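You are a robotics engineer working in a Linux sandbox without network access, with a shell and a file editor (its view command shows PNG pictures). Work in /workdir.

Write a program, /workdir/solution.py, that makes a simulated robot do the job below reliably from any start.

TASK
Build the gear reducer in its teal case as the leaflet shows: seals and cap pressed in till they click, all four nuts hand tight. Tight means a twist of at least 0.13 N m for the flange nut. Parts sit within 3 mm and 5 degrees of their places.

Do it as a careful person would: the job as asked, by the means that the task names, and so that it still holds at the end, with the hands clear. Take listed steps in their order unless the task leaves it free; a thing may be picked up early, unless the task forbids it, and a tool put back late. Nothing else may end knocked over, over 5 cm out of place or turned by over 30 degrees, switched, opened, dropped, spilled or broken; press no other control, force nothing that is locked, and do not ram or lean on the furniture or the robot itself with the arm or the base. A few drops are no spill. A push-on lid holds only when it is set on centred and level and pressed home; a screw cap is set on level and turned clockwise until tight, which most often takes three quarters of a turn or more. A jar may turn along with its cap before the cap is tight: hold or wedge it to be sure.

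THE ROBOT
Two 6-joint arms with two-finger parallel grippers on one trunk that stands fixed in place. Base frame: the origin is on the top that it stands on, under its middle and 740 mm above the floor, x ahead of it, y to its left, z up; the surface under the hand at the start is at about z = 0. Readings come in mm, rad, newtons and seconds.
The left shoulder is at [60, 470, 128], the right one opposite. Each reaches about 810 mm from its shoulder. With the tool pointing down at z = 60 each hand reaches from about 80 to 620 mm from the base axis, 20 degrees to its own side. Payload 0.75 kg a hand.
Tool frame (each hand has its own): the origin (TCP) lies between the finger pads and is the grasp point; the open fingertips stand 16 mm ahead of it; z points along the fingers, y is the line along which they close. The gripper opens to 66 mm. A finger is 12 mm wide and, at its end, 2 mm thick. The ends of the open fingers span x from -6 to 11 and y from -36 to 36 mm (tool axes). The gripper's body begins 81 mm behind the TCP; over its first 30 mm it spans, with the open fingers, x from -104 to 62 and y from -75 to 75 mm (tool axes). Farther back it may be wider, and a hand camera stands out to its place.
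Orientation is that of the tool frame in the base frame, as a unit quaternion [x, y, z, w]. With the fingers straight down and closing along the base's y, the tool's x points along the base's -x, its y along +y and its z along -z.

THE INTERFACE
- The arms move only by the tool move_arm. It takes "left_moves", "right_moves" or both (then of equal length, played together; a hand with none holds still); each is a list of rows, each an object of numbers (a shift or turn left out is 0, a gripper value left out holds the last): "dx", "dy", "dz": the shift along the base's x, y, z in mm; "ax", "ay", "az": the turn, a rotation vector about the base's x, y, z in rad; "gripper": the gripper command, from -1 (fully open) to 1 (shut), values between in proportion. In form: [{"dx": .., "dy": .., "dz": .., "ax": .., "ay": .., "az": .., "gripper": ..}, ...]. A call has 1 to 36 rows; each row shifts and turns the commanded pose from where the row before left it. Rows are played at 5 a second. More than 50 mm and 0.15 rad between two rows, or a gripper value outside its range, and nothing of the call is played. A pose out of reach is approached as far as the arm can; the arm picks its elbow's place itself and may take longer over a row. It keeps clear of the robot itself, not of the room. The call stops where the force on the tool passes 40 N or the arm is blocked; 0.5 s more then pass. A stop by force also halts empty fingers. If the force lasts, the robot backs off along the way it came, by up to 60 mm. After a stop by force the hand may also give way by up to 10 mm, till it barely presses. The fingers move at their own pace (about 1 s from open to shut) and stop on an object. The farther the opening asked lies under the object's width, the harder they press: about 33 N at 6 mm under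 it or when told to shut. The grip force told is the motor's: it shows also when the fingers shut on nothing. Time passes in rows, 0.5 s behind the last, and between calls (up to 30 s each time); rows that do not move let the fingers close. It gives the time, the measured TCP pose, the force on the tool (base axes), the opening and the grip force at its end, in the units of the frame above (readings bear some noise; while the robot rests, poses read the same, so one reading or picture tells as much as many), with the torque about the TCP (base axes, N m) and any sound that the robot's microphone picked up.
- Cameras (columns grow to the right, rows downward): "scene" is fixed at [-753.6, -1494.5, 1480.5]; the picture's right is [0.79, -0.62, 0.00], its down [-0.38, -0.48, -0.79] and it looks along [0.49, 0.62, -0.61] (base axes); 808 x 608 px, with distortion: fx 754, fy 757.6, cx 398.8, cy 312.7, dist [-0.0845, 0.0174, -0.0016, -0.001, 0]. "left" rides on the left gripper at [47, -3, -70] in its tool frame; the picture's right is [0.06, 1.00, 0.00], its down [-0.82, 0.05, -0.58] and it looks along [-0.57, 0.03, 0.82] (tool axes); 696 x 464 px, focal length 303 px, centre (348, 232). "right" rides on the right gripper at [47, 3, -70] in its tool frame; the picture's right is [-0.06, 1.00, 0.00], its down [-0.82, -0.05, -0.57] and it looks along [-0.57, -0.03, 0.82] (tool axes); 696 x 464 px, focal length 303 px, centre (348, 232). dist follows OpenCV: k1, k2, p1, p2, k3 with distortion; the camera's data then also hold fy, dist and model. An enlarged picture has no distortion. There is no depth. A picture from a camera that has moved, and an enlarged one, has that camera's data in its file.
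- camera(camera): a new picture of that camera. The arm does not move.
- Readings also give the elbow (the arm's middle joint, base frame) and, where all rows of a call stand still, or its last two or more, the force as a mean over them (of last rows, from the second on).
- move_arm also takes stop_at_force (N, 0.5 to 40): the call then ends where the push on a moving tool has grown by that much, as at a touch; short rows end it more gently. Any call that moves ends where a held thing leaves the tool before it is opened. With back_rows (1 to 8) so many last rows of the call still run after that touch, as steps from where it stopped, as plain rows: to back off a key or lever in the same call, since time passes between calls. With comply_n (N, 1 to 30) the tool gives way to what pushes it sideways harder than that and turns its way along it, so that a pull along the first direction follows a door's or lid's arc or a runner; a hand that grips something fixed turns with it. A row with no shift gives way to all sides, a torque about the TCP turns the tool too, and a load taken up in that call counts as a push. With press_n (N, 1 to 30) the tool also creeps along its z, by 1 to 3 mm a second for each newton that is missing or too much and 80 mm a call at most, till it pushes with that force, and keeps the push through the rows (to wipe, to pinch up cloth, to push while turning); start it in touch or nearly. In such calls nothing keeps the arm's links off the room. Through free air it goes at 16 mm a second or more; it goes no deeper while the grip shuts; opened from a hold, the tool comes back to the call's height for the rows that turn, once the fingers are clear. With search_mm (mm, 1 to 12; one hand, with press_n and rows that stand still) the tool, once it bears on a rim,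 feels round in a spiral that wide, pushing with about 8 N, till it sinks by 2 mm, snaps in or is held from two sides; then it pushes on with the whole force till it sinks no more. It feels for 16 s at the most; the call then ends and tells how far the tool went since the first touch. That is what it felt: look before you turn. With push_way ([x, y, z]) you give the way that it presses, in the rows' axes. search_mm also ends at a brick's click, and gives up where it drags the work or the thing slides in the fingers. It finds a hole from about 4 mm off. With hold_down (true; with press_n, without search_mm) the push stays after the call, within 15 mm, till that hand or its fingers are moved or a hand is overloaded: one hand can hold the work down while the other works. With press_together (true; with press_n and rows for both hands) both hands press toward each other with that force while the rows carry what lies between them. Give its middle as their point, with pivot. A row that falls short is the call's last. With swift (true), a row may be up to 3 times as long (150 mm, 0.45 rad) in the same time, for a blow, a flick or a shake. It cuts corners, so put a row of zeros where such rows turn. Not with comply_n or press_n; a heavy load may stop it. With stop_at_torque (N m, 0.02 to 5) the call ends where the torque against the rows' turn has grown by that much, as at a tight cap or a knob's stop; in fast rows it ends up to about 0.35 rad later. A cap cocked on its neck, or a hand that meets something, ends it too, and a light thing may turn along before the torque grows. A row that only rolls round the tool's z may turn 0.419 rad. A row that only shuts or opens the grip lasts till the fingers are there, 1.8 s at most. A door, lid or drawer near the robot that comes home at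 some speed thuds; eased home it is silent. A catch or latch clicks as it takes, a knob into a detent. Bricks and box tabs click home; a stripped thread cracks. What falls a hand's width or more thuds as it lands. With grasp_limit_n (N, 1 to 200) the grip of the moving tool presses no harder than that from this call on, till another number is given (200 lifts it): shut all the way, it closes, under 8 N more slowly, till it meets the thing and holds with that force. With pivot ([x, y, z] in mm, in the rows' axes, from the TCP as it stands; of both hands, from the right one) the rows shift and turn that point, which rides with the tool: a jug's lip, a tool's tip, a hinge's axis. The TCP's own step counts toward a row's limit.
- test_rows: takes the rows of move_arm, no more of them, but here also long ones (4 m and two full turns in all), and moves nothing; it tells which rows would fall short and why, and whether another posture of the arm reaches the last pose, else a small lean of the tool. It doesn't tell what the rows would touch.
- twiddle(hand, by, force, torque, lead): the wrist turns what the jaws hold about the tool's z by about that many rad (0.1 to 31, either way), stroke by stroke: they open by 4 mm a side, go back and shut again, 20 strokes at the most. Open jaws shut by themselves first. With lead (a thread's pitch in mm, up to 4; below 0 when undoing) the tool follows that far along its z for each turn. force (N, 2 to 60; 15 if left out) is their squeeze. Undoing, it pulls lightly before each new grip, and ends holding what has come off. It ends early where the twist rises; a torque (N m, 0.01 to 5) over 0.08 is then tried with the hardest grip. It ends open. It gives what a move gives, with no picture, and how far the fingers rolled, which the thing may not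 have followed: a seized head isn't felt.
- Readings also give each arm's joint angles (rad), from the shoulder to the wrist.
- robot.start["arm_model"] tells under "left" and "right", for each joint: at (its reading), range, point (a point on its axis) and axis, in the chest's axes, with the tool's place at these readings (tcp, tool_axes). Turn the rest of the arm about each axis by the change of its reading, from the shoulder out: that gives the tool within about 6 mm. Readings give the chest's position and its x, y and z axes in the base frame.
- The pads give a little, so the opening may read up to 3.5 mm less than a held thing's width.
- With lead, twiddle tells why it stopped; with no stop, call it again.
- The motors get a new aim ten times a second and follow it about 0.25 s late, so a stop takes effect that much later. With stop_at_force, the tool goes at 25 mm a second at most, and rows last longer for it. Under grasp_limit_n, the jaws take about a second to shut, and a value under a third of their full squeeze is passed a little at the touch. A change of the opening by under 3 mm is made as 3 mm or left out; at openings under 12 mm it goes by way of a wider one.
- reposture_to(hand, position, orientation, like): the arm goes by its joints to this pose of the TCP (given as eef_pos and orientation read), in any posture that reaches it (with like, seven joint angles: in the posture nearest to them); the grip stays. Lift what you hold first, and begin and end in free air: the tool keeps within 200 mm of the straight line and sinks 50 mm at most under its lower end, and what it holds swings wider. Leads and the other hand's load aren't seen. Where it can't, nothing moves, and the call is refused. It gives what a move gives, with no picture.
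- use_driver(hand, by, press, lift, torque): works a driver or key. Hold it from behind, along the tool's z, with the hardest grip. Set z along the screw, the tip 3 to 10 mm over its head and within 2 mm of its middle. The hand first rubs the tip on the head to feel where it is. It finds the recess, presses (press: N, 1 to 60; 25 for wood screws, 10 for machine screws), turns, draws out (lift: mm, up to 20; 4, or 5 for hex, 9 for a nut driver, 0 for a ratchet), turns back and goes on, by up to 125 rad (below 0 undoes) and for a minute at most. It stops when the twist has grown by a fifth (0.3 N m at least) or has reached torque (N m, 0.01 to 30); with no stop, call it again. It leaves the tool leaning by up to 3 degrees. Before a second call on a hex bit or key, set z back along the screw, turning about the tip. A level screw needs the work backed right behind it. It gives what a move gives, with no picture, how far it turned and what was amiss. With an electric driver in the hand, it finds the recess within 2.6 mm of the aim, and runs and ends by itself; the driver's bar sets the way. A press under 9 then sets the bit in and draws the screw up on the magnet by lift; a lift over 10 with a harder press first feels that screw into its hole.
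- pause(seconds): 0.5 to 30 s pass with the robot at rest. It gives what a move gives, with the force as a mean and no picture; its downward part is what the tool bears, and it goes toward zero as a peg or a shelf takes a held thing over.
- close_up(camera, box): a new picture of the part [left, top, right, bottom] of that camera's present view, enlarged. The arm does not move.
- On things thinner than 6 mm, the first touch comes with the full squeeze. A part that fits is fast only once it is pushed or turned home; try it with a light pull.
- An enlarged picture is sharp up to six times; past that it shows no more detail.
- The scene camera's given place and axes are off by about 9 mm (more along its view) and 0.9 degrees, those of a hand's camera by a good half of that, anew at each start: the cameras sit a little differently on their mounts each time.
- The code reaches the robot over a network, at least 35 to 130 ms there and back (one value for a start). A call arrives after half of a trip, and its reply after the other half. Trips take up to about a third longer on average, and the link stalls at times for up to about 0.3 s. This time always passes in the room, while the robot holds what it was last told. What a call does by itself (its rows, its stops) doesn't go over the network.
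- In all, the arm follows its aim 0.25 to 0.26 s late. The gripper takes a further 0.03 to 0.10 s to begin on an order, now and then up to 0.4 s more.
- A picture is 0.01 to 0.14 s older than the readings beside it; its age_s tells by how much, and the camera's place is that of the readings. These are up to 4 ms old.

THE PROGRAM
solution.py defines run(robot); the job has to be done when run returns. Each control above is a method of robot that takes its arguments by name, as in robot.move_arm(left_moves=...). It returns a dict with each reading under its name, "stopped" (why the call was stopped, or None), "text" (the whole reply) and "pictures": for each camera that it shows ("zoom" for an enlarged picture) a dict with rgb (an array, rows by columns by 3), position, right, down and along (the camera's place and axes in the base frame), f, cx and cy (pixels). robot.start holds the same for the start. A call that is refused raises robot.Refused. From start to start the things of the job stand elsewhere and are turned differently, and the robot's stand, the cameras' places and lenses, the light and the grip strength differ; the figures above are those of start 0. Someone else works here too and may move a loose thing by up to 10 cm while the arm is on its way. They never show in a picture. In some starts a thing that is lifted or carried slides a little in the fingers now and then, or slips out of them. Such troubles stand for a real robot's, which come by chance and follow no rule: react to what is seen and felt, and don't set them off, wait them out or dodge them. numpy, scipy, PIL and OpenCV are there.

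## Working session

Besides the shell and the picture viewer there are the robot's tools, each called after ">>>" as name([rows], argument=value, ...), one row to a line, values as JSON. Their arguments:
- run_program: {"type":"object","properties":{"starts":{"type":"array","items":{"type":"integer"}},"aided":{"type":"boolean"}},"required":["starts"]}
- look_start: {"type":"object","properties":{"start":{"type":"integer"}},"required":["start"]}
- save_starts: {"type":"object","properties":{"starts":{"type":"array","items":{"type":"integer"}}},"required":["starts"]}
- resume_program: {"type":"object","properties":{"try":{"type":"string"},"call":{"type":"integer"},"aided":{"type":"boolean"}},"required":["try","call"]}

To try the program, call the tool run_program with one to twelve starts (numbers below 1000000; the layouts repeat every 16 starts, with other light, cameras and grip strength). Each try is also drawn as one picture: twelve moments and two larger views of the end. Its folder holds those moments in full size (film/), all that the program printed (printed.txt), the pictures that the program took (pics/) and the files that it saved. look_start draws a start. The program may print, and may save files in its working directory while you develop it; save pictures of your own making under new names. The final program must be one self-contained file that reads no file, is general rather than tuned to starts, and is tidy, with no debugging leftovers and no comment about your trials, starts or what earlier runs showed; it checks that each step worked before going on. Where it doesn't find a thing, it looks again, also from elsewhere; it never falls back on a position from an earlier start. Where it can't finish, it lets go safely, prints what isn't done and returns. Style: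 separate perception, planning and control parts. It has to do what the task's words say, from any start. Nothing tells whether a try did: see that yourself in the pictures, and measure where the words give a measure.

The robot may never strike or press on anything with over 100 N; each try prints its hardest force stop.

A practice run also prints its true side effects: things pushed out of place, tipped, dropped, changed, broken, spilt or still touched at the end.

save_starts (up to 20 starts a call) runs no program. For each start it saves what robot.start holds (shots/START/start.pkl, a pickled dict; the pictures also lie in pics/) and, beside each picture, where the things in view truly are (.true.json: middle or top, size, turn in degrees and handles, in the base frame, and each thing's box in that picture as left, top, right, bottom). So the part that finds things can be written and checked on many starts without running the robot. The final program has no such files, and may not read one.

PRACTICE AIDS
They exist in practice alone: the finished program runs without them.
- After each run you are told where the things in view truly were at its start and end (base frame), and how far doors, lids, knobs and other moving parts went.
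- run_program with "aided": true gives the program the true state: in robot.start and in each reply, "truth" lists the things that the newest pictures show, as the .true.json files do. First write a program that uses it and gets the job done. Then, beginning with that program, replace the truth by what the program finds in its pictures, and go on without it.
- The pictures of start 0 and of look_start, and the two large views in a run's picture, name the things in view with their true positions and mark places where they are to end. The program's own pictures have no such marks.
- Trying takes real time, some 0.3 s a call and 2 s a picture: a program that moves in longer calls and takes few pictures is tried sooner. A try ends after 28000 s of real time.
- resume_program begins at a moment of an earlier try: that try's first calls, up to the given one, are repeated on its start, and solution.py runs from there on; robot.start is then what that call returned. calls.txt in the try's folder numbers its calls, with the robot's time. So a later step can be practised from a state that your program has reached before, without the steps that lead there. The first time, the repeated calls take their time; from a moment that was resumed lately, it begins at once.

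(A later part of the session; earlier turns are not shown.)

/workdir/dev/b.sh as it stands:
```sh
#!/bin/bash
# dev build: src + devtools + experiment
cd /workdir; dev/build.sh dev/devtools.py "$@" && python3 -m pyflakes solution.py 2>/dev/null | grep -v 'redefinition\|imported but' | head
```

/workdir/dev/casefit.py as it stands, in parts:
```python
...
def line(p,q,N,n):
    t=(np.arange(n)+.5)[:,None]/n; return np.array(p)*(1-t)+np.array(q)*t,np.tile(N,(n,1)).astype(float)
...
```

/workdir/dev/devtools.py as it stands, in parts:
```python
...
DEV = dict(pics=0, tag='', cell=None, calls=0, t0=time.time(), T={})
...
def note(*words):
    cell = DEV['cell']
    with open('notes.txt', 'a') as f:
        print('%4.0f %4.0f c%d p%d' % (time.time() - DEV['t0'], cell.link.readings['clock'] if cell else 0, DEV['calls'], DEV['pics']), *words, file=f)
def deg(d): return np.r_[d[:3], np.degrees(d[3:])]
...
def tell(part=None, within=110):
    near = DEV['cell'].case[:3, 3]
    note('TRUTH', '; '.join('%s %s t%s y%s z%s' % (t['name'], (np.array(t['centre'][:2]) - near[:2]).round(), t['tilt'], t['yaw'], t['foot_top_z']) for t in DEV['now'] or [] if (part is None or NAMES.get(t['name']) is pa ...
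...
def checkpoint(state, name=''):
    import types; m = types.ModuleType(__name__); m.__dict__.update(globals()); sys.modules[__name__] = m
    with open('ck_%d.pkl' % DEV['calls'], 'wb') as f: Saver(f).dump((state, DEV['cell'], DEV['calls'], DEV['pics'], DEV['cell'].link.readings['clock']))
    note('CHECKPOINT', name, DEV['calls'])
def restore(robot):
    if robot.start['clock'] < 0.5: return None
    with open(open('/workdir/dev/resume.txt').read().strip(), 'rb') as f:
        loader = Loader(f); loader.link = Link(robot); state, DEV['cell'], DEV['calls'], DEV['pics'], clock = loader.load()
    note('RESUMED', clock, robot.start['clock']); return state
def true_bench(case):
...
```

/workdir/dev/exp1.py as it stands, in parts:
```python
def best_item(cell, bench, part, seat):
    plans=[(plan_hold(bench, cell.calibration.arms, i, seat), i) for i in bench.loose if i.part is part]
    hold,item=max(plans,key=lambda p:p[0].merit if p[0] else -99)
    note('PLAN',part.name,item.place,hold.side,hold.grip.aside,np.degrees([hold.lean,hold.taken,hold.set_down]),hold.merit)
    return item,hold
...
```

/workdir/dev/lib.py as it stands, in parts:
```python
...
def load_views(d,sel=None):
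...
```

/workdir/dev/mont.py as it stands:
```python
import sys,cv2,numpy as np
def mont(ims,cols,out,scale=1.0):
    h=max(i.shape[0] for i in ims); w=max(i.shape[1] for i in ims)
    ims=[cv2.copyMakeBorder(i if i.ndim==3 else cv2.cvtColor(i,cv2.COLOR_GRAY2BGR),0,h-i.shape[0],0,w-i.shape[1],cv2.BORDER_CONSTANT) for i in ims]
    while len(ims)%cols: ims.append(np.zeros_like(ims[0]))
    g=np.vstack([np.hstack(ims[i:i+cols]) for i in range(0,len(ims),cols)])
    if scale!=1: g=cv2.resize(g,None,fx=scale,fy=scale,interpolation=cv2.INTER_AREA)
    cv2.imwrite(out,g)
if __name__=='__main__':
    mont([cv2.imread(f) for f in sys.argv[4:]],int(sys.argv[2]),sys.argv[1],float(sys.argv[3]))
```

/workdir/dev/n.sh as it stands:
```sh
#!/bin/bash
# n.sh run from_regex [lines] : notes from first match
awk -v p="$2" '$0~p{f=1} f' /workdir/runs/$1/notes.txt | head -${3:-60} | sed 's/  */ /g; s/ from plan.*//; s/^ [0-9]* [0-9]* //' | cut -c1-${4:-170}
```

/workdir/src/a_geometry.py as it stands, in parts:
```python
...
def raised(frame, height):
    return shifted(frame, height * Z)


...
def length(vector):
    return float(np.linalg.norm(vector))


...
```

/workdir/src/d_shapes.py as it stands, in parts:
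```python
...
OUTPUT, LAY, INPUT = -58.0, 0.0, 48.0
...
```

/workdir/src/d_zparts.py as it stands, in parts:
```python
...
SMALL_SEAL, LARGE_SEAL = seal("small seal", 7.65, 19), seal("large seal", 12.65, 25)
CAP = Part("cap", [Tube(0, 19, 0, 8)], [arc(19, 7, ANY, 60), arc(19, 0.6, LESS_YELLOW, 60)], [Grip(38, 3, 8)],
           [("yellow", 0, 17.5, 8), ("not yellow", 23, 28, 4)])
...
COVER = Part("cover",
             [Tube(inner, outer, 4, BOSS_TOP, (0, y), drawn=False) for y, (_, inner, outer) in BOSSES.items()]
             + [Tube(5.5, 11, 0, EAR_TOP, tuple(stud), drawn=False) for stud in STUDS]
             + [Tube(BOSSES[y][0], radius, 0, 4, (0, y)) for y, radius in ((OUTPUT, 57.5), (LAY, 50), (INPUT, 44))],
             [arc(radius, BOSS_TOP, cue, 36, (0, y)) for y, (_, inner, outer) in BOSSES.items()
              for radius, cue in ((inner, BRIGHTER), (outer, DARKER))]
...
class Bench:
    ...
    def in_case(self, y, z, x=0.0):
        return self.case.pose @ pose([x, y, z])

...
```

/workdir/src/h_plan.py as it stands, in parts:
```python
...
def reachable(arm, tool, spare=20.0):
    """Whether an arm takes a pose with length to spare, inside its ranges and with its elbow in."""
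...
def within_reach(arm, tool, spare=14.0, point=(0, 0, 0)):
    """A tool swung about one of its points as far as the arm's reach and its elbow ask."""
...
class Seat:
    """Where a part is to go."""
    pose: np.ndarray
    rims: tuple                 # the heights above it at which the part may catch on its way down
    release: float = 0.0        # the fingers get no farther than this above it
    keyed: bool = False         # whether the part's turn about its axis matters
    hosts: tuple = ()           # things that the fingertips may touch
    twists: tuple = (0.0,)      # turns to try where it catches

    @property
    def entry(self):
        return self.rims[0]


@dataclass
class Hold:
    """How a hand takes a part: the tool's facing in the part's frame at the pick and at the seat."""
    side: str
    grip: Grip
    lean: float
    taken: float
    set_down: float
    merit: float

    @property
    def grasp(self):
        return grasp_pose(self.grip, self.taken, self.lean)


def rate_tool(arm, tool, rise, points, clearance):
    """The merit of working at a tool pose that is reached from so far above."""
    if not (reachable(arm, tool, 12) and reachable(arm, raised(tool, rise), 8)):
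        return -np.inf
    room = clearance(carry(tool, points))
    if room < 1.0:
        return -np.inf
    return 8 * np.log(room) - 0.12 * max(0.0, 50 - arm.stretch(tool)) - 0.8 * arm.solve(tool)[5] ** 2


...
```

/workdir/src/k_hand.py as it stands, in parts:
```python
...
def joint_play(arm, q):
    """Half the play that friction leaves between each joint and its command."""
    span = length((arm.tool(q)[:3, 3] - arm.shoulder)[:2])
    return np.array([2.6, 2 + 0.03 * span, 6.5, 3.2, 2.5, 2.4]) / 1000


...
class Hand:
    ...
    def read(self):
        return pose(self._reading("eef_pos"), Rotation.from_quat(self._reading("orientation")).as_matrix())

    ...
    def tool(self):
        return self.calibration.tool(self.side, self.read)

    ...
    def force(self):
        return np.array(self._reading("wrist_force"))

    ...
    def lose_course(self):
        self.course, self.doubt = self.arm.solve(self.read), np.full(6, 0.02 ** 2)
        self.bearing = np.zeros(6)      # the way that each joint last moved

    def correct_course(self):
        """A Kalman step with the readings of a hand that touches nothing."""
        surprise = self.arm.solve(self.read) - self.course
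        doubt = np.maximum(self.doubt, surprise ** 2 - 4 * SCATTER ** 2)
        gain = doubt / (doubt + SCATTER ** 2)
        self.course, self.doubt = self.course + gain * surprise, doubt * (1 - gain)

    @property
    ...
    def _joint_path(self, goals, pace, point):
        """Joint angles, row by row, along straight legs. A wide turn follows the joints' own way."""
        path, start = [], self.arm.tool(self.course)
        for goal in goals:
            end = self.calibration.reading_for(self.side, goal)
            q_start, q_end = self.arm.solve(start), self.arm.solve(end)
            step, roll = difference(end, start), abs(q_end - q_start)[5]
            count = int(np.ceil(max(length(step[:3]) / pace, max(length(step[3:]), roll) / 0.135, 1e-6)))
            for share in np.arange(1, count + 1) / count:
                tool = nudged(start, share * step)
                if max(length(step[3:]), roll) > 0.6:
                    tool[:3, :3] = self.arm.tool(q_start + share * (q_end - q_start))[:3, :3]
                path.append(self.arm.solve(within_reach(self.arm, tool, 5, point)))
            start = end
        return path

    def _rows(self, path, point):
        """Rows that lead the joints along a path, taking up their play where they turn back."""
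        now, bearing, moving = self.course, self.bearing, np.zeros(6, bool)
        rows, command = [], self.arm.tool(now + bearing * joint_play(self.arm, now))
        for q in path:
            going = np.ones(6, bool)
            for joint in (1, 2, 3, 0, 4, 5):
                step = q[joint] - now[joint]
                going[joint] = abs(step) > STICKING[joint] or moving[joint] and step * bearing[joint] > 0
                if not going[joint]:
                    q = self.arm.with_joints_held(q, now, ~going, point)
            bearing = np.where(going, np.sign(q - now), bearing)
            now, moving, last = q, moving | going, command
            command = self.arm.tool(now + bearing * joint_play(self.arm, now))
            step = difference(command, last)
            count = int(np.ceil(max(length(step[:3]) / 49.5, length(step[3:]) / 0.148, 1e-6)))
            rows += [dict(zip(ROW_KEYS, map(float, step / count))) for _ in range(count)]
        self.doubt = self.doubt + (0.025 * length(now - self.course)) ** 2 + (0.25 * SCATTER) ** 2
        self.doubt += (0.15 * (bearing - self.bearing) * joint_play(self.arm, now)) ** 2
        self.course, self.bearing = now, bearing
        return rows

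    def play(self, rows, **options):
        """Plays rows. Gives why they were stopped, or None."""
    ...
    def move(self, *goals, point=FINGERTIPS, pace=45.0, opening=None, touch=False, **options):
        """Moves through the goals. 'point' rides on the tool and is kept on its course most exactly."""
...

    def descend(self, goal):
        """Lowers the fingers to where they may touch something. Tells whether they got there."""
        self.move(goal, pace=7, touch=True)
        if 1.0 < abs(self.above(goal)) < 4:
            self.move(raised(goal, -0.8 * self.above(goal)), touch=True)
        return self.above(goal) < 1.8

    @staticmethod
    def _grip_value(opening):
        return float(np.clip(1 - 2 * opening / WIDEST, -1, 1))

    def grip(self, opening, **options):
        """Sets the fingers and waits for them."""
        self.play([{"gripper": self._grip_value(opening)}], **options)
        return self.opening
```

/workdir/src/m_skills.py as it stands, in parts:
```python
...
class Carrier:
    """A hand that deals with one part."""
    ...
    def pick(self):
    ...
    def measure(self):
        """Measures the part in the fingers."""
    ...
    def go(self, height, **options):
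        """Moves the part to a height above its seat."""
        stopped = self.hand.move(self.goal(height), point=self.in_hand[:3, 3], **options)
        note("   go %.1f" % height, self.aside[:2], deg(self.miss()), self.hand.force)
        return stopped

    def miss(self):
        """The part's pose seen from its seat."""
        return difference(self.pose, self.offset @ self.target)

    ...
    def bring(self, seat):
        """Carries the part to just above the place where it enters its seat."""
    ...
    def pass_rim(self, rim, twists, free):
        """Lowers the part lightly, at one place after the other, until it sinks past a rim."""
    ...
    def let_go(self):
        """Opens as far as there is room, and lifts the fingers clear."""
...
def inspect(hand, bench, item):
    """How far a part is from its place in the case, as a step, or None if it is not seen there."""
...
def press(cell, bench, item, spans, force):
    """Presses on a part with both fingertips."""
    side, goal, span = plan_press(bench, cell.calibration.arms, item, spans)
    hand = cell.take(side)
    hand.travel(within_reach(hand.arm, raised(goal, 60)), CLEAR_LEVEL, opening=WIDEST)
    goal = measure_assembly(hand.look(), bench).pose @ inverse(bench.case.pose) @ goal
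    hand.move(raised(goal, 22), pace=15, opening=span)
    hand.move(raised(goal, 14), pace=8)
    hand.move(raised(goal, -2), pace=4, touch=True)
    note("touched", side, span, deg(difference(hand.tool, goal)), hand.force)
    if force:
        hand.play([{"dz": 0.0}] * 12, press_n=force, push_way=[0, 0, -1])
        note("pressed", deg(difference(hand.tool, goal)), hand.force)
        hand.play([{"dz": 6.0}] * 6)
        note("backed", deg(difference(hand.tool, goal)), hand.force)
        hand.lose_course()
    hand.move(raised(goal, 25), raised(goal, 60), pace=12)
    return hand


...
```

```bash
cd /workdir; dev/n.sh 020_start9 ' key ' 400 | grep -v 'in hand\|case seen\|sight\| go \|at grasp\|CHECK'; dev/n.sh 020_start9 'PLAN gasket' 32
```

```text
c178 p70 key [(np.float64(0.136), -176), (np.float64(0.133), -178), (np.float64(0.292), 0)]
c180 p71 KEY 0.30000000000000004 89.95166285191749
c180 p71 PLAN wheel [221. 192. 0.] left 0.0 [ -8. 170. 170.] 29.15502201446026
c190 p73 gripped 38.6 38.4 [ 0.26 0.53 -0.72 0.09 0.2 -0.02]
c193 p74 >> move_arm None left hand out of reach, approached as far as the arm can: row 26 (row 26: the arm is stretched; short by 7.0 mm and 0.07 rad)
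c206 p79 ENTERED 74 2
c216 p81 ENTERED 19 3
c218 p82 miss [ 0.19 1.3 -1.07 -0.47 -1.24 0.4 ]
c224 p84 INSPECT wheel 0.71 234 [-0.08 0.29 0.62 0. -0.46 0.48]
c224 p84 TRUTH bronze output wheel [ -0. -57.] t0 y90.0 z[32.0, 58.0]
c224 p84 PLAN sleeve [228. 101. 0.] left 0.0 [ 8. 30. 300.] 31.360984816798837
c233 p86 gripped 30.8 32.2 [-1.18 -1.81 -1.46 -0.45 -0.24 -0.12]
c246 p92 ENTERED 48 1
c248 p93 miss [ -1.68 2.5 -3.98 -13.2 -7.69 -0.39]
c254 p95 INSPECT sleeve 0.84 69 [ 0.36 -0.58 -1.53 -0.43 -0.01 -0. ]
c254 p95 TRUTH spacer sleeve [ -0. -57.] t0 y0.0 z[58.0, 74.0]
c254 p95 PLAN layshaft [ 574. -376. 0.] right 0.0 [16. 90. 60.] 34.15824089621681
c265 p97 gripped 19.4 20 [ 0.2 0.78 -0.25 -0. -0.9 0.16]
c276 p102 ENTERED 15.5 0
c277 p102 ENTERED 10.5 0
c279 p103 miss [-1.33 1.85 8.61 1.17 0.02 -0.35]
c285 p105 INSPECT layshaft 0.8 196 [ 0.18 0.01 -1.16 -0.11 0.16 2.19]
c285 p105 TRUTH layshaft gear [-0. -0.] t0 y51.0 z[18.0, 86.0]
c285 p105 PLAN input pinion [ 83. -139. 0.] left 0.0 [ 20. 210. 310.] 31.671296852885234
c295 p107 gripped 13.9 14.5 [ 0.42 0.61 -4.01 0.06 0.04 0.04]
c306 p112 ENTERED 16 0
c310 p113 ENTERED 10.5 1
c312 p114 miss [-0.62 0.6 1.88 0.31 -0.33 -0.7 ]
c318 p116 INSPECT input pinion 0.76 138 [-0.27 -0.01 0.86 -0.31 -0.08 -0.63]
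c318 p116 TRUTH input pinion shaft [-0. 48.] t0 y-171.0 z[18.0, 122.0]
c318 p116 PLAN gasket [255. 406. 10.] left 0.0 [ 0. -97.25 -97.25] 14.85612872933767
c319 p116 >> move_arm None left hand out of reach, approached as far as the arm can: row 16 (row 16: the arm would meet the robot's body; short by 4.0 mm and 0.0 rad)
c321 p117 >> move_arm None left hand out of reach, approached as far as the arm can: row 1 (row 1: the arm would meet the robot's body; short by 13.0 mm and 0.017 rad)
c324 p118 >> move_arm None left hand out of reach, approached as far as the arm can: row 1 (row 1: the arm would meet the robot's body; short by 11.0 mm and 0.0 rad)
c327 p118 gripped 6.5 7 [ 0.06 0.56 -1.65 0.06 -0.11 0.46]
c338 p123 ENTERED 35.8 0
c340 p124 miss [ 0.08 0.76 7.82 -2.79 0.07 0.14]
c346 p126 INSPECT gasket 0.52 85 [ 0.3 -0.04 0.65 -0.4 0.87 0.48]
c346 p126 TRUTH green gasket [ -0. -12.] t0 y-90.0 z[68.0, 70.0]
c346 p126 PLAN cover [425. 313. 0.] left 0.0 [ 0. -90. -90.] 38.39409843178309
c355 p128 gripped 45.8 45.6 [-0.46 2.94 -0.55 0.02 -0.35 -0.18]
c371 p134 ENTERED 52.3 2
c373 p134 ENTERED 33.8 0
c375 p135 miss [-0.52 1.19 2.29 -0.39 -0.34 0.08]
c381 p137 INSPECT cover 0.45 138 [ 0.33 -0.57 -0.42 -0.77 -0.63 0.07]
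c381 p137 TRUTH gear case cover [ -1. -12.] t0 y-90.0 z[70.0, 93.0]
c381 p137 PLAN large bearing [ 368. -389. 0.] right 0.0 [ 4. 230. 60.] 37.93232094931719
c391 p139 gripped 46.2 47.0 [-1.51 -0.46 0.05 -0.04 0.01 0.26]
c402 p144 ENTERED 31.5 0
c404 p145 miss [ 0.41 0.3 18.69 0.85 0.07 -0.25]
c410 p147 INSPECT large bearing 0.82 98 [ 0.24 0.29 10.66 -1.37 -1.79 -0. ]
c410 p147 TRUTH large ball bearing [ -0. -58.] t3 y-79.0 z[84.0, 99.0]; large ball bearing [ -0. -58.] t0 y143.0 z[17.0, 29.0]
c415 p148 touched right 36 [-0.14 0.55 1.46 0.51 -0.44 0.08] [3.9 5.6 1.6]
c419 p150 INSPECT large bearing 0.7 88 [-0.05 0.39 0.74 0.87 0.35 0. ]
c419 p150 TRUTH large ball bearing [ -0. -58.] t0 y-81.0 z[76.0, 88.0]; large ball bearing [ -0. -58.] t0 y143.0 z[17.0, 29.0]
c419 p150 PLAN small bearing [ 261. -149. 0.] right 0.0 [ 16. 230. 60.] 33.42617445535581
c427 p152 gripped 33.6 35.0 [ 0.67 0.78 0.78 -0.19 -0.27 0.07]
c438 p157 ENTERED 17.2 0
c440 p158 miss [-1.04 -1.25 14.31 -0.1 -0. -0.11]
c446 p160 INSPECT small bearing 0.78 115 [ 0.64 0.4 4.7 -3.12 -4.42 0. ]
c446 p160 TRUTH small ball bearing [-0. -0.] t6 y-83.0 z[77.0, 94.0]; small ball bearing [-0. 48.] t0 y-112.0 z[17.0, 28.0]; small ball bearing [-0. -0.] t0 y21.0 z[17.0,
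c452 p161 touched left 22 [-0.04 -0.17 -0.39 0.38 0.19 -0.04] [ 1.1 -2.1 13.2]
c456 p163 INSPECT small bearing 0.73 109 [ 0.18 -0.44 -1.07 -1.2 1.67 -0. ]
c456 p163 TRUTH small ball bearing [-0. -0.] t0 y-83.0 z[76.0, 87.0]; small ball bearing [-0. 48.] t0 y-112.0 z[17.0, 28.0]; small ball bearing [-0. -0.] t0 y21.0 z[17.0,
c456 p163 PLAN small bearing [ 586. -246. 0.] right 0.0 [30. 60. 50.] 28.78885374176832
c465 p165 gripped 33.8 35.0 [0.56 0.91 0.12 0.34 0.06 0.26]
c481 p171 ENTERED 46.5 2
c483 p172 miss [-0.37 0.28 12.84 -0.23 -0.15 -0.25]
c489 p174 INSPECT small bearing 0.71 79 [ 0.05 0.23 0.21 -1.55 0.45 0. ]
c489 p174 TRUTH small ball bearing [-0. -0.] t0 y-83.0 z[76.0, 87.0]; small ball bearing [-0. 48.] t0 y-112.0 z[17.0, 28.0]; small ball bearing [-0. -0.] t0 y21.0 z[17.0,
c489 p174 PLAN small seal [100. -57. 0.] left 0.0 [ 0. 210. 310.] 36.11743362136984
c499 p176 gripped 35.3 38 [-2.04 -0.64 -0.56 -0.06 0.35 -0.03]
c513 p182 ENTERED 35.5 1
c515 p183 miss [ 0.58 -0.43 9.35 -2.55 -1.94 0.02]
c521 p185 INSPECT small seal 0.77 90 [-0.15 0.09 8.36 -2.3 -1.74 -0. ]
c521 p185 TRUTH small oil seal [-0. 48.] t7 y-171.0 z[92.0, 106.0]
c526 p186 touched left 24 [-0.39 1.31 1.85 -0.51 -0.55 -0.01] [ 1.5 -0.9 8.7]
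c527 p186 >> move_arm None heard: snap
c527 p186 pressed [-0.07 1.1 0.84 -1.63 -1.53 -0.1 ] [-4. 5.2 29.1]
c528 p186 backed [-2.33 3.89 7.87 0.46 0.13 -0.01] [-2.8 3.8 -1.2]
c532 p188 INSPECT small seal 0.83 97 [ 0.16 0.14 1.45 -0.91 -0.87 -0. ]
c532 p188 TRUTH small oil seal [-0. 48.] t0 y-171.0 z[87.0, 95.0]
c532 p188 PLAN cap [ 334. -174. 0.] right 0.0 [ 8. 300. 60.] 28.650261688132648
c541 p190 gripped 36.5 38 [ 0.47 0.51 -0.62 0.21 -0.13 0.09]
1099 773 c594 p204 FAILED Traceback (most recent call last):
 File "solution.py", line 1827, in run
 try: step()
 ~~~~^^
 File "solution.py", line 1816, in <lambda>
 yield lambda: simple(cell,B,CAP,Seat(B.in_case(LAY,86),(6.2,),4,False,(one(COVER),)),(16,),28)
 ~~~~~~^^^^^^^^^^^^^^^^^^^^^^^^^^^^^^^^^^^^^^^^^^^^^^^^^^^^^^^^^^^^^^^^^^^^^^^^^^
 File "solution.py", line 1790, in simple
 c.insert(seat); c.measure(); note('miss',deg(c.miss()))
 ~~~~~~~~^^^^^^
 File "solution.py", line 1649, in insert
 self.pass_rim(rim, seat.twists, index == 0)
 ~~~~~~~~~~~~~^^^^^^^^^^^^^^^^^^^^^^^^^^^^^^
 File "solution.py", line 1645, in pass_rim
 raise Trouble(f"the {self.item.part.name} does not enter its place")
<run_path>.Trouble: the cap does not enter its place

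1100 773 c595 p205 TRUTH small ball bearing [-0. -0.] t0 y-83.0 z[76.0, 87.0]; small ball bearing [-0. 48.] t0 y-112.0 z[17.0, 28.0]; large ball bearing [ -0. -58.] t0 y-
c318 p116 PLAN gasket [255. 406. 10.] left 0.0 [ 0. -97.25 -97.25] 14.85612872933767
c319 p116 >> move_arm None left hand out of reach, approached as far as the arm can: row 16 (row 16: the arm would meet the robot's body; short by 4.0 mm and 0.0 rad)
c320 p117 sight gasket 0.56 [-0.38 -0.47 -0.46 0.07 -0.02 0.32]
c321 p117 >> move_arm None left hand out of reach, approached as far as the arm can: row 1 (row 1: the arm would meet the robot's body; short by 13.0 mm and 0.017 rad)
c323 p118 sight gasket 0.55 [-0.2 -0.15 0.27 0.03 -0. -0.01]
c324 p118 >> move_arm None left hand out of reach, approached as far as the arm can: row 1 (row 1: the arm would meet the robot's body; short by 11.0 mm and 0.0 rad)
c326 p118 at grasp [ 0.55 0.26 -0.04 -0.18 -0.01 0.46]
c327 p118 gripped 6.5 7 [ 0.06 0.56 -1.65 0.06 -0.11 0.46]
c329 p119 in hand 0.6 58 [ 0.83 1.2 0.47 -0.42 -0.53 -0.56]
c331 p120 in hand 0.73 72 [-0.33 0. 0.47 0.29 0.15 -0.03]
c332 p121 case seen 0.56 486 [-0.14 -0.07 -0.27 -0.15 -0.17 -0.11]
c333 p121 go 51.8 [0. 0.] [-1.04 -0.68 44.81 0.06 0.52 -0.05] [ 3.2 -5.6 0.1]
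c334 p122 in hand 0.75 73 [ 0.59 -0.13 -0.33 0.12 0.13 -0.21]
c335 p123 case seen 0.48 329 [-0.38 0.22 -0.37 -0.12 -0.09 -0.09]
c336 p123 go 44.8 [0. 0.] [ 0.46 -0.51 45.58 0.06 0.15 0.23] [ 3.4 -4.2 0.6]
c337 p123 go 39.8 [0. 0.] [ 0.33 -0.01 41.28 0.21 -0.03 -0.17] [ 3.1 -4.7 1. ]
c338 p123 go 32.3 [0. 0.] [ 0.73 0.29 32.8 -0.15 -0.49 -0.33] [ 2.5 -4.6 0.6]
c338 p123 ENTERED 35.8 0
c339 p123 go 4.0 [0. 0.] [-0. 0.38 8.55 -0.9 -0.67 -0.16] [ 2.4 -2.9 1.3]
c340 p124 in hand 0.46 46 [ 0.39 0.02 0.72 0.47 -1.97 -0.32]
c340 p124 miss [ 0.08 0.76 7.82 -2.79 0.07 0.14]
c346 p126 INSPECT gasket 0.52 85 [ 0.3 -0.04 0.65 -0.4 0.87 0.48]
c346 p126 TRUTH green gasket [ -0. -12.] t0 y-90.0 z[68.0, 70.0]
c346 p126 CHECKPOINT 10 346
c346 p126 PLAN cover [425. 313. 0.] left 0.0 [ 0. -90. -90.] 38.39409843178309
c348 p127 sight cover 0.43 [-1.44 0.09 -1.25 0.08 -0.12 0.14]
c351 p128 sight cover 0.44 [ 0.08 0.51 -0.52 -0.02 -0.03 0.04]
c354 p128 at grasp [-0.46 2.84 -0.35 0.02 -0.35 -0.18]
c355 p128 gripped 45.8 45.6 [-0.46 2.94 -0.55 0.02 -0.35 -0.18]
c357 p129 in hand 0.47 117 [-0.04 0.12 0.29 -0.1 -0.92 -0.05]
c359 p130 in hand 0.45 111 [-0.08 0.24 0.48 -0.32 0.07 -0.03]
c360 p131 case seen 0.37 164 [-0.18 0.21 0.26 -0.02 -0.04 0.04]
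```

```bash
cd /workdir; dev/n.sh 020_start9 'PLAN cap' 40 | grep ' go \|in hand' | head -24;  grep -h 'out of reach' runs/020_start7/replies.txt runs/020_start9/replies.txt | cut -c1-400; rm -f pics/a.png; python3 dev/show.py 020_start7 '46,68-71,75,77,79' 4 0.7
```

```text
c543 p191 in hand 0.97 64 [-0.53 -0.35 -0.09 0.09 -0.8 -0.1 ]
c545 p192 in hand 0.91 60 [ 0.15 -0.15 0.21 0.04 0.42 -0.03]
c547 p193 go 22.2 [0. 0.] [-1.9 -0.17 20.2 0.18 0.11 -0.09] [-4.5 -7.2 -2.7]
c548 p194 in hand 0.92 61 [ 0.24 0.2 -0.64 0.02 -0.06 0.01]
c550 p195 go 15.2 [0. 0.] [-0.01 -1.62 9.84 -0.25 0.27 -0.35] [2.3 2.1 1.4]
c551 p195 go 2.7 [0. 0.] [ 0.2 -0.1 5.22 0.02 -0.24 -0.09] [ 2.2 3.7 11. ]
c552 p195 go 10.2 [0. 0.] [ 0.38 1.63 11.71 0.34 -0.35 0.3 ] [1. 3.4 0.5]
c553 p196 in hand 0.99 66 [ 0.01 0.2 -0.15 -0.13 0.11 0.1 ]
c554 p196 go 2.7 [0. 0.] [-0.81 0.98 5.2 0.3 0.09 0.15] [ 1.9 5.7 10.5]
c555 p196 go 10.2 [0. 0.] [ 0.78 -0.54 11.99 0.11 -0.02 -0.04] [-2.7 -5.5 -1.3]
c556 p196 go 2.7 [0. 0.] [ 0.8 -0.09 5.48 0.11 -0.01 -0.01] [-1.2 -1.5 6.8]
c557 p196 go 10.2 [0.5 0. ] [ 1.5 0.78 10.04 -0.04 -0.24 0.21] [-4.2 -6.6 -1.4]
c558 p197 in hand 1.0 67 [ 0.14 -0.13 -0.16 0.06 -0.3 -0.05]
c559 p197 go 2.7 [0.5 0. ] [ 1.19 0.12 5.6 0.39 -0.34 0.19] [-0.3 -1.4 5.7]
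c560 p197 go 10.2 [-0.44 0.41] [-1.85 0.67 11.37 0.05 0.03 -0.27] [-4. -6.4 -1.7]
c561 p197 go 2.7 [-0.44 0.41] [-2.29 1.41 6.43 0.55 0.28 0.35] [ 0.8 2.7 12.5]
c562 p197 go 10.2 [ 0.06 -0.7 ] [-0.83 -0.91 10.59 0.04 0.53 0.02] [-3.8 -7.1 -0.9]
c563 p198 in hand 1.0 66 [-0.1 -0.12 -0.21 0.02 -0.78 -0.03]
c564 p198 go 2.7 [ 0.06 -0.7 ] [ 0.76 -1.45 5.74 0.49 -0.67 0.06] [-3.2 -5.5 0.7]
c565 p198 go 10.2 [0.49 0.63] [ 1.29 -1.38 10. -0.04 -0.44 0.03] [-3.9 -6.9 -0.9]
c566 p198 go 2.7 [0.49 0.63] [ 1.08 -0.28 5.5 0.06 -0.37 -0.26] [ 1.6 2.4 13.5]
c567 p198 go 10.2 [-0.89 -0.16] [-0.48 -0.08 8.84 -0.06 -0.17 -0.2 ] [-4.3 -6.6 -1.5]
c568 p199 in hand 0.98 65 [-0.05 0.02 0.28 0.11 -0.06 -0.05]
1003 740 c569 p199 go 2.7 [-0.89 -0.16] [-1.68 -0.24 5.45 0.11 0.07 -0.2 ] [-2.7 -6.1 -0.1]
left hand out of reach, approached as far as the arm can: row 21 (row 21: the arm is stretched; short by 4.0 mm and 0.017 rad)
left hand out of reach, approached as far as the arm can: row 26 (row 26: the arm is stretched; short by 7.0 mm and 0.07 rad)
left hand out of reach, approached as far as the arm can: row 16 (row 16: the arm would meet the robot's body; short by 4.0 mm and 0.0 rad)
left hand out of reach, approached as far as the arm can: row 1 (row 1: the arm would meet the robot's body; short by 13.0 mm and 0.017 rad)
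left hand out of reach, approached as far as the arm can: row 1 (row 1: the arm would meet the robot's body; short by 11.0 mm and 0.0 rad)
8
```

View /workdir/pics/a.png

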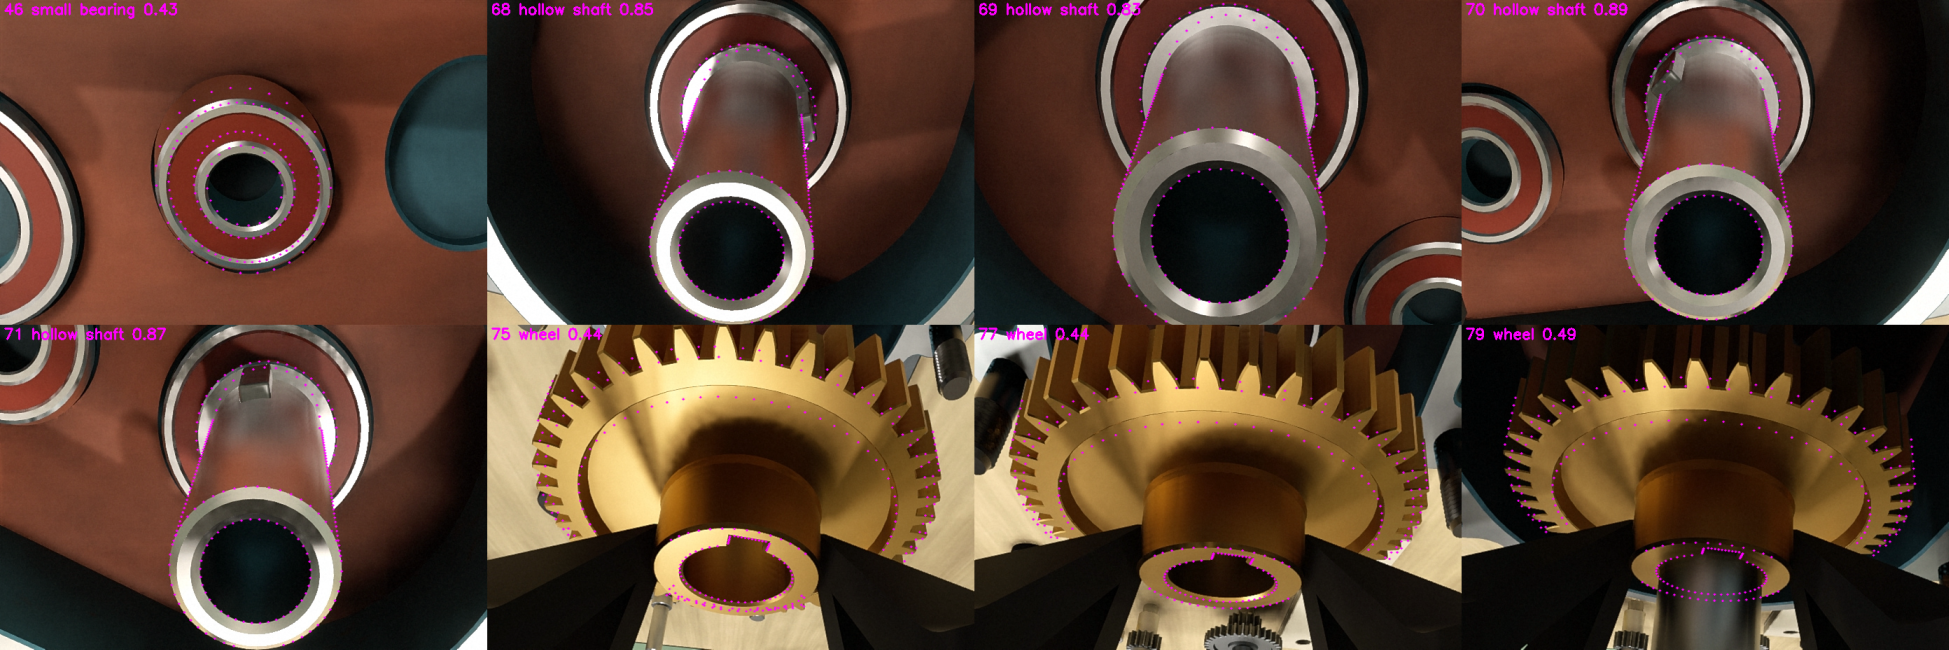

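```bash
cd /workdir; python3 - <<'E'
exec(open('/workdir/dev/lib.py').read())
for v in load_views('020_start9',lambda e:e['n'] in (117,119,123,126,137)):
    print(v.e['n'],[t for t in v.e['truth'] if 'gasket' in t['name']])
E
grep -A18 '^#327 ' runs/020_start9/replies.txt | grep 'left_grip\|#\|heard'; ls runs/020_start9 | head -40 | tr '\n' ' '; rm -f pics/a.png; python3 dev/show.py 020_start9 '118,119,123,124,126,185,188,196' 4 0.7 raw
```

```text
117 [{'name': 'green gasket', 'centre': [255.0, 394.0, 11.0], 'size': [209.0, 151.0, 2.0], 'yaw': -90.0, 'tilt': 0, 'foot_top_z': [10.0, 12.0]}]
119 [{'name': 'green gasket', 'centre': [256.0, 394.0, 39.0], 'size': [209.0, 151.0, 2.0], 'yaw': -89.0, 'tilt': 0, 'foot_top_z': [38.0, 40.0]}]
123 [{'name': 'green gasket', 'centre': [359.0, 26.0, 113.0], 'size': [209.0, 151.0, 2.0], 'yaw': -90.0, 'tilt': 0, 'foot_top_z': [112.0, 115.0]}]
126 [{'name': 'green gasket', 'centre': [360.0, 26.0, 69.0], 'size': [209.0, 151.0, 2.0], 'yaw': -90.0, 'tilt': 0, 'foot_top_z': [68.0, 70.0]}]
137 [{'name': 'green gasket', 'centre': [360.0, 26.0, 69.0], 'size': [209.0, 151.0, 2.0], 'yaw': -90.0, 'tilt': 0, 'foot_top_z': [68.0, 70.0]}]
#327 move_arm {'left_moves': 1, 'grasp_limit_n': 20} 
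left_gripper_width: 6.5
left_gripper_force: 24.4
cal.pkl calls.txt ck_119.pkl ck_145.pkl ck_172.pkl ck_180.pkl ck_224.pkl ck_254.pkl ck_285.pkl ck_318.pkl ck_346.pkl ck_381.pkl ck_419.pkl ck_456.pkl ck_489.pkl ck_532.pkl ck_57.pkl ck_91.pkl film film.png fits.pkl notes.txt pics printed.txt replies.txt solution.py views.pkl 8
```

View /workdir/pics/a.png

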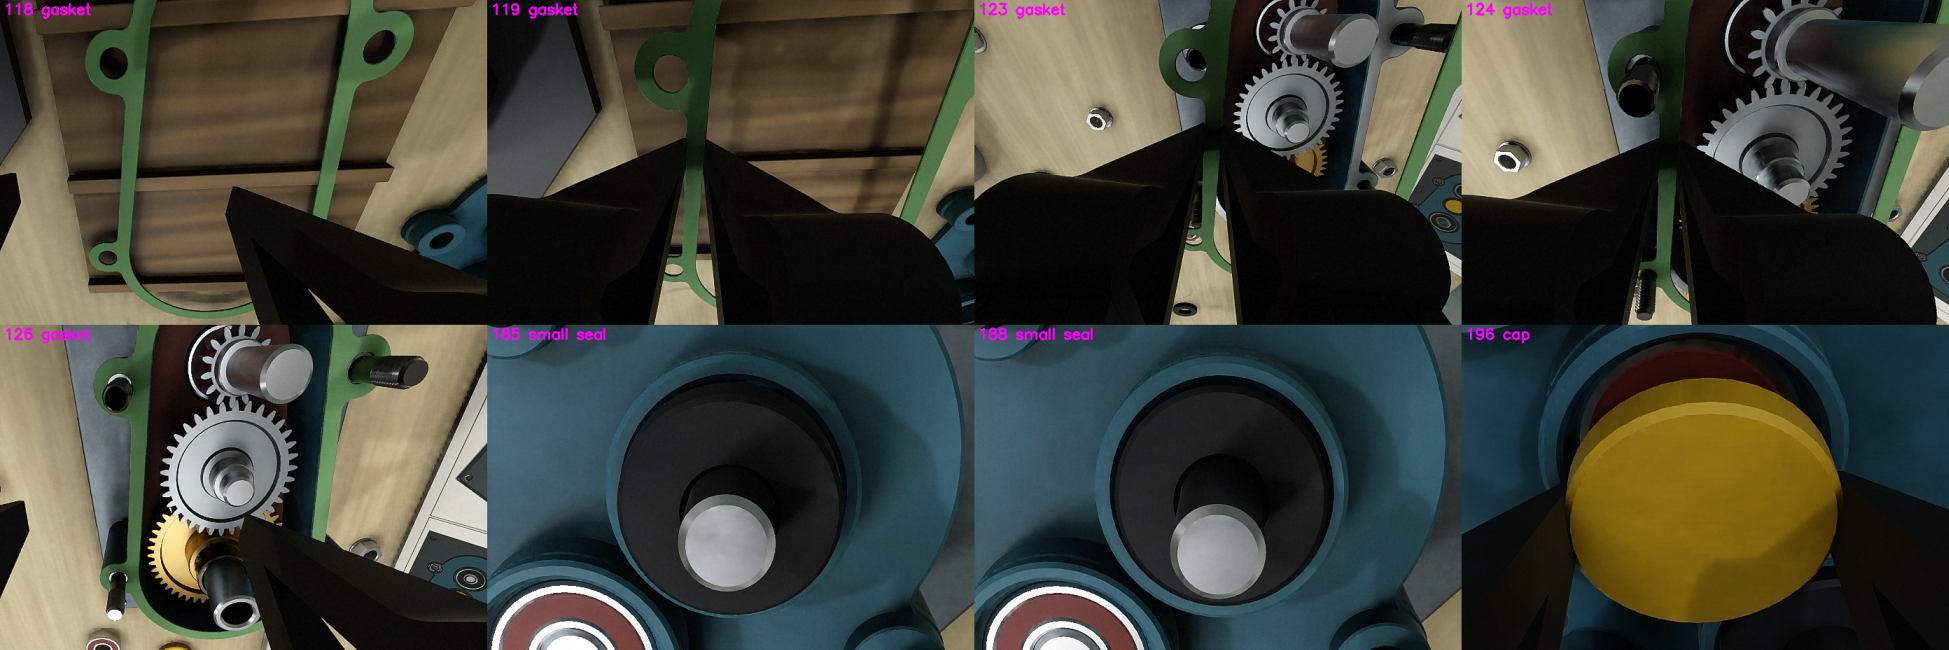

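```bash
cd /workdir
python3 - <<'E'
s=open('src/k_hand.py').read()
s=s.replace('''        self.bearing = np.zeros(6)      # the way that each joint last moved
''','''        self.bearing = np.zeros(6)      # the way that each joint last moved
        self.sag = np.zeros(6)          # how far each joint's command lies beyond it, play apart
''')
s=s.replace('''        self.course, self.doubt = self.course + gain * surprise, doubt * (1 - gain)
''','''        self.course, self.sag, self.doubt = self.course + gain * surprise, self.sag - gain * surprise, doubt * (1 - gain)
''')
s=s.replace('self.arm.tool(now + bearing * joint_play(self.arm, now))','self.arm.tool(now + self.sag + bearing * joint_play(self.arm, now))')
s=s.replace('within_reach(self.arm, tool, 5, point)','within_reach(self.arm, tool, 8, point)')
s=s.replace('''    @staticmethod
    def _grip_value''','''    @property
    def clicked(self):
        return any(word in line for line in self.link.readings["text"].splitlines() if line.startswith("heard")
                   for word in ("snap", "click"))

    def bear_down(self, force):
        """Pushes down harder and harder, up to a force or a click, and eases off. Tells whether it clicked."""
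        depth, clicked = 0.0, False
        while not clicked and self.force[2] < force and depth < 1.6 * force:
            step = float(np.clip(0.7 * (force - self.force[2]), 3, 12))
            if self.play([{"dz": -step / 3}] * 3 + [{"dz": 0.0}] * 2):
                return self.clicked
            depth, clicked = depth + step, self.clicked
            note("   bear", depth, self.force, self.tool[:3, 3])
        if depth:
            self.play([{"dz": depth / 4}] * 4)
        return clicked

    @staticmethod
    def _grip_value''')
open('src/k_hand.py','w').write(s)
s=open('src/m_skills.py').read()
a=s.index('    if force:\n'); b=s.index('    hand.move(raised(goal, 25), raised(goal, 60)')
s=s[:a]+'''    note("CLICK", hand.bear_down(force))
'''+s[b:]
open('src/m_skills.py','w').write(s)
s=open('src/h_plan.py').read()
s=s.replace('reachable(arm, tool, 12) and reachable(arm, raised(tool, rise), 8)','reachable(arm, tool, 18) and reachable(arm, raised(tool, rise), 12)')
open('src/h_plan.py','w').write(s)
s=open('dev/devtools.py').read()
s=s.replace("    note('RESUMED'","    for h in DEV['cell'].hands.values(): h.__dict__.setdefault('sag', np.zeros(6))\n    note('RESUMED'")
open('dev/devtools.py','w').write(s)
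E
cat > dev/exp3.py <<'E'

def run(robot):
    cell,B,done=restore(robot); one=B.fitted_one
    for part,y,rims,spans in ((CAP,LAY,(),(16,)),(LARGE_SEAL,OUTPUT,(19,),(35,))):
        seat=Seat(B.in_case(y,87),rims+(6,),3,False,(one(COVER),)); DEV['tag']=part.name
        item,hold=best_item(cell,B,part,seat)
        c=Carrier(cell,B,item,hold); c.pick(); c.bring(seat); h=c.hand
        for r in rims: c.pass_rim(r,(0,),True)
        for k in range(6):
            c.go(9,pace=5); c.go(3,pace=3,touch=True)
            if length(c.miss()[:2])<0.9: break
        note('CLICK',h.bear_down(24)); c.measure(); note('miss',deg(c.miss())); tell(part)
        c.let_go(); B.loose.remove(item); item.pose=c.target; B.fitted.append(item)
        inspect(h,B,item); tell(part)
        h=press(cell,B,item,spans,34); inspect(h,B,item); tell(part)
    for (n,c),t in DEV['T'].items():
        if n=='flange nut': print(t)
    checkpoint((cell,B,17),17)
E
echo /workdir/runs/020_start9/ck_532.pkl > dev/resume.txt; dev/b.sh dev/exp1.py dev/exp3.py
```

```text
1864 solution.py
```

>>> resume_program(try="020_start9", call=532, aided=true)

```text
start 9: the program ran to its end; ended at 827 s after 103 calls; force stops 0; side effects: red gasket broken; picture: runs/021_start9/film.png
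truly, at the start (base frame, mm): small ball bearing middle [261.0, -149.0, 6.0], turned -80.0 degrees; small ball bearing middle [242.0, -261.0, 6.0], turned -97.0 degrees; large ball bearing middle [368.0, -389.0, 6.0], turned -123.0 degrees; small ball bearing middle [232.0, -29.0, 6.0], turned -4.0 degrees; small ball bearing middle [586.0, -246.0, 6.0], turned 68.0 degrees; large ball bearing middle [149.0, -312.0, 6.0], turned -144.0 degrees; hollow output shaft middle [188.0, -171.0, 44.0], turned 94.0 degrees; input pinion shaft middle [83.0, -139.0, 52.0], turned 153.0 degrees; layshaft gear middle [574.0, -376.0, 34.0], turned 11.0 degrees; bronze output wheel middle [221.0, 192.0, 13.0], turned -102.0 degrees; spacer sleeve middle [228.0, 101.0, 8.0], turned -2.0 degrees; green gasket middle [255.0, 394.0, 11.0], turned -90.0 degrees; gear case cover middle [425.0, 301.0, 12.0], turned -90.0 degrees; small oil seal middle [100.0, -57.0, 4.0], turned 158.0 degrees; blind cap middle [334.0, -174.0, 4.0], turned -160.0 degrees; large oil seal middle [214.0, -407.0, 4.0], turned 90.0 degrees
truly, at the end (base frame, mm): large ball bearing middle [360.0, -20.0, 82.0], turned -82.0 degrees; hollow output shaft middle [360.0, -20.0, 62.0], turned 92.0 degrees; input pinion shaft middle [360.0, 86.0, 70.0], turned -172.0 degrees; green gasket middle [360.0, 26.0, 69.0], turned -90.0 degrees; gear case cover middle [360.0, 26.0, 81.0], turned -90.0 degrees; small oil seal middle [360.0, 86.0, 91.0], turned -171.0 degrees; blind cap middle [360.0, 38.0, 91.0], turned -155.0 degrees; large oil seal middle [360.0, -20.0, 92.0], turned 130.0 degrees; flange nut middle [198.0, 22.0, 6.0], turned 51.0 degrees; flange nut middle [118.0, -219.0, 6.0], turned -50.0 degrees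; flange nut middle [492.0, -54.0, 6.0], turned -176.0 degrees; flange nut middle [118.0, 96.0, 6.0], turned -163.0 degrees; reducer leaflet middle [617.0, 59.0, 133.0], turned -90.0 degrees; torch middle [620.0, 470.0, 22.0], turned -65.0 degrees
```

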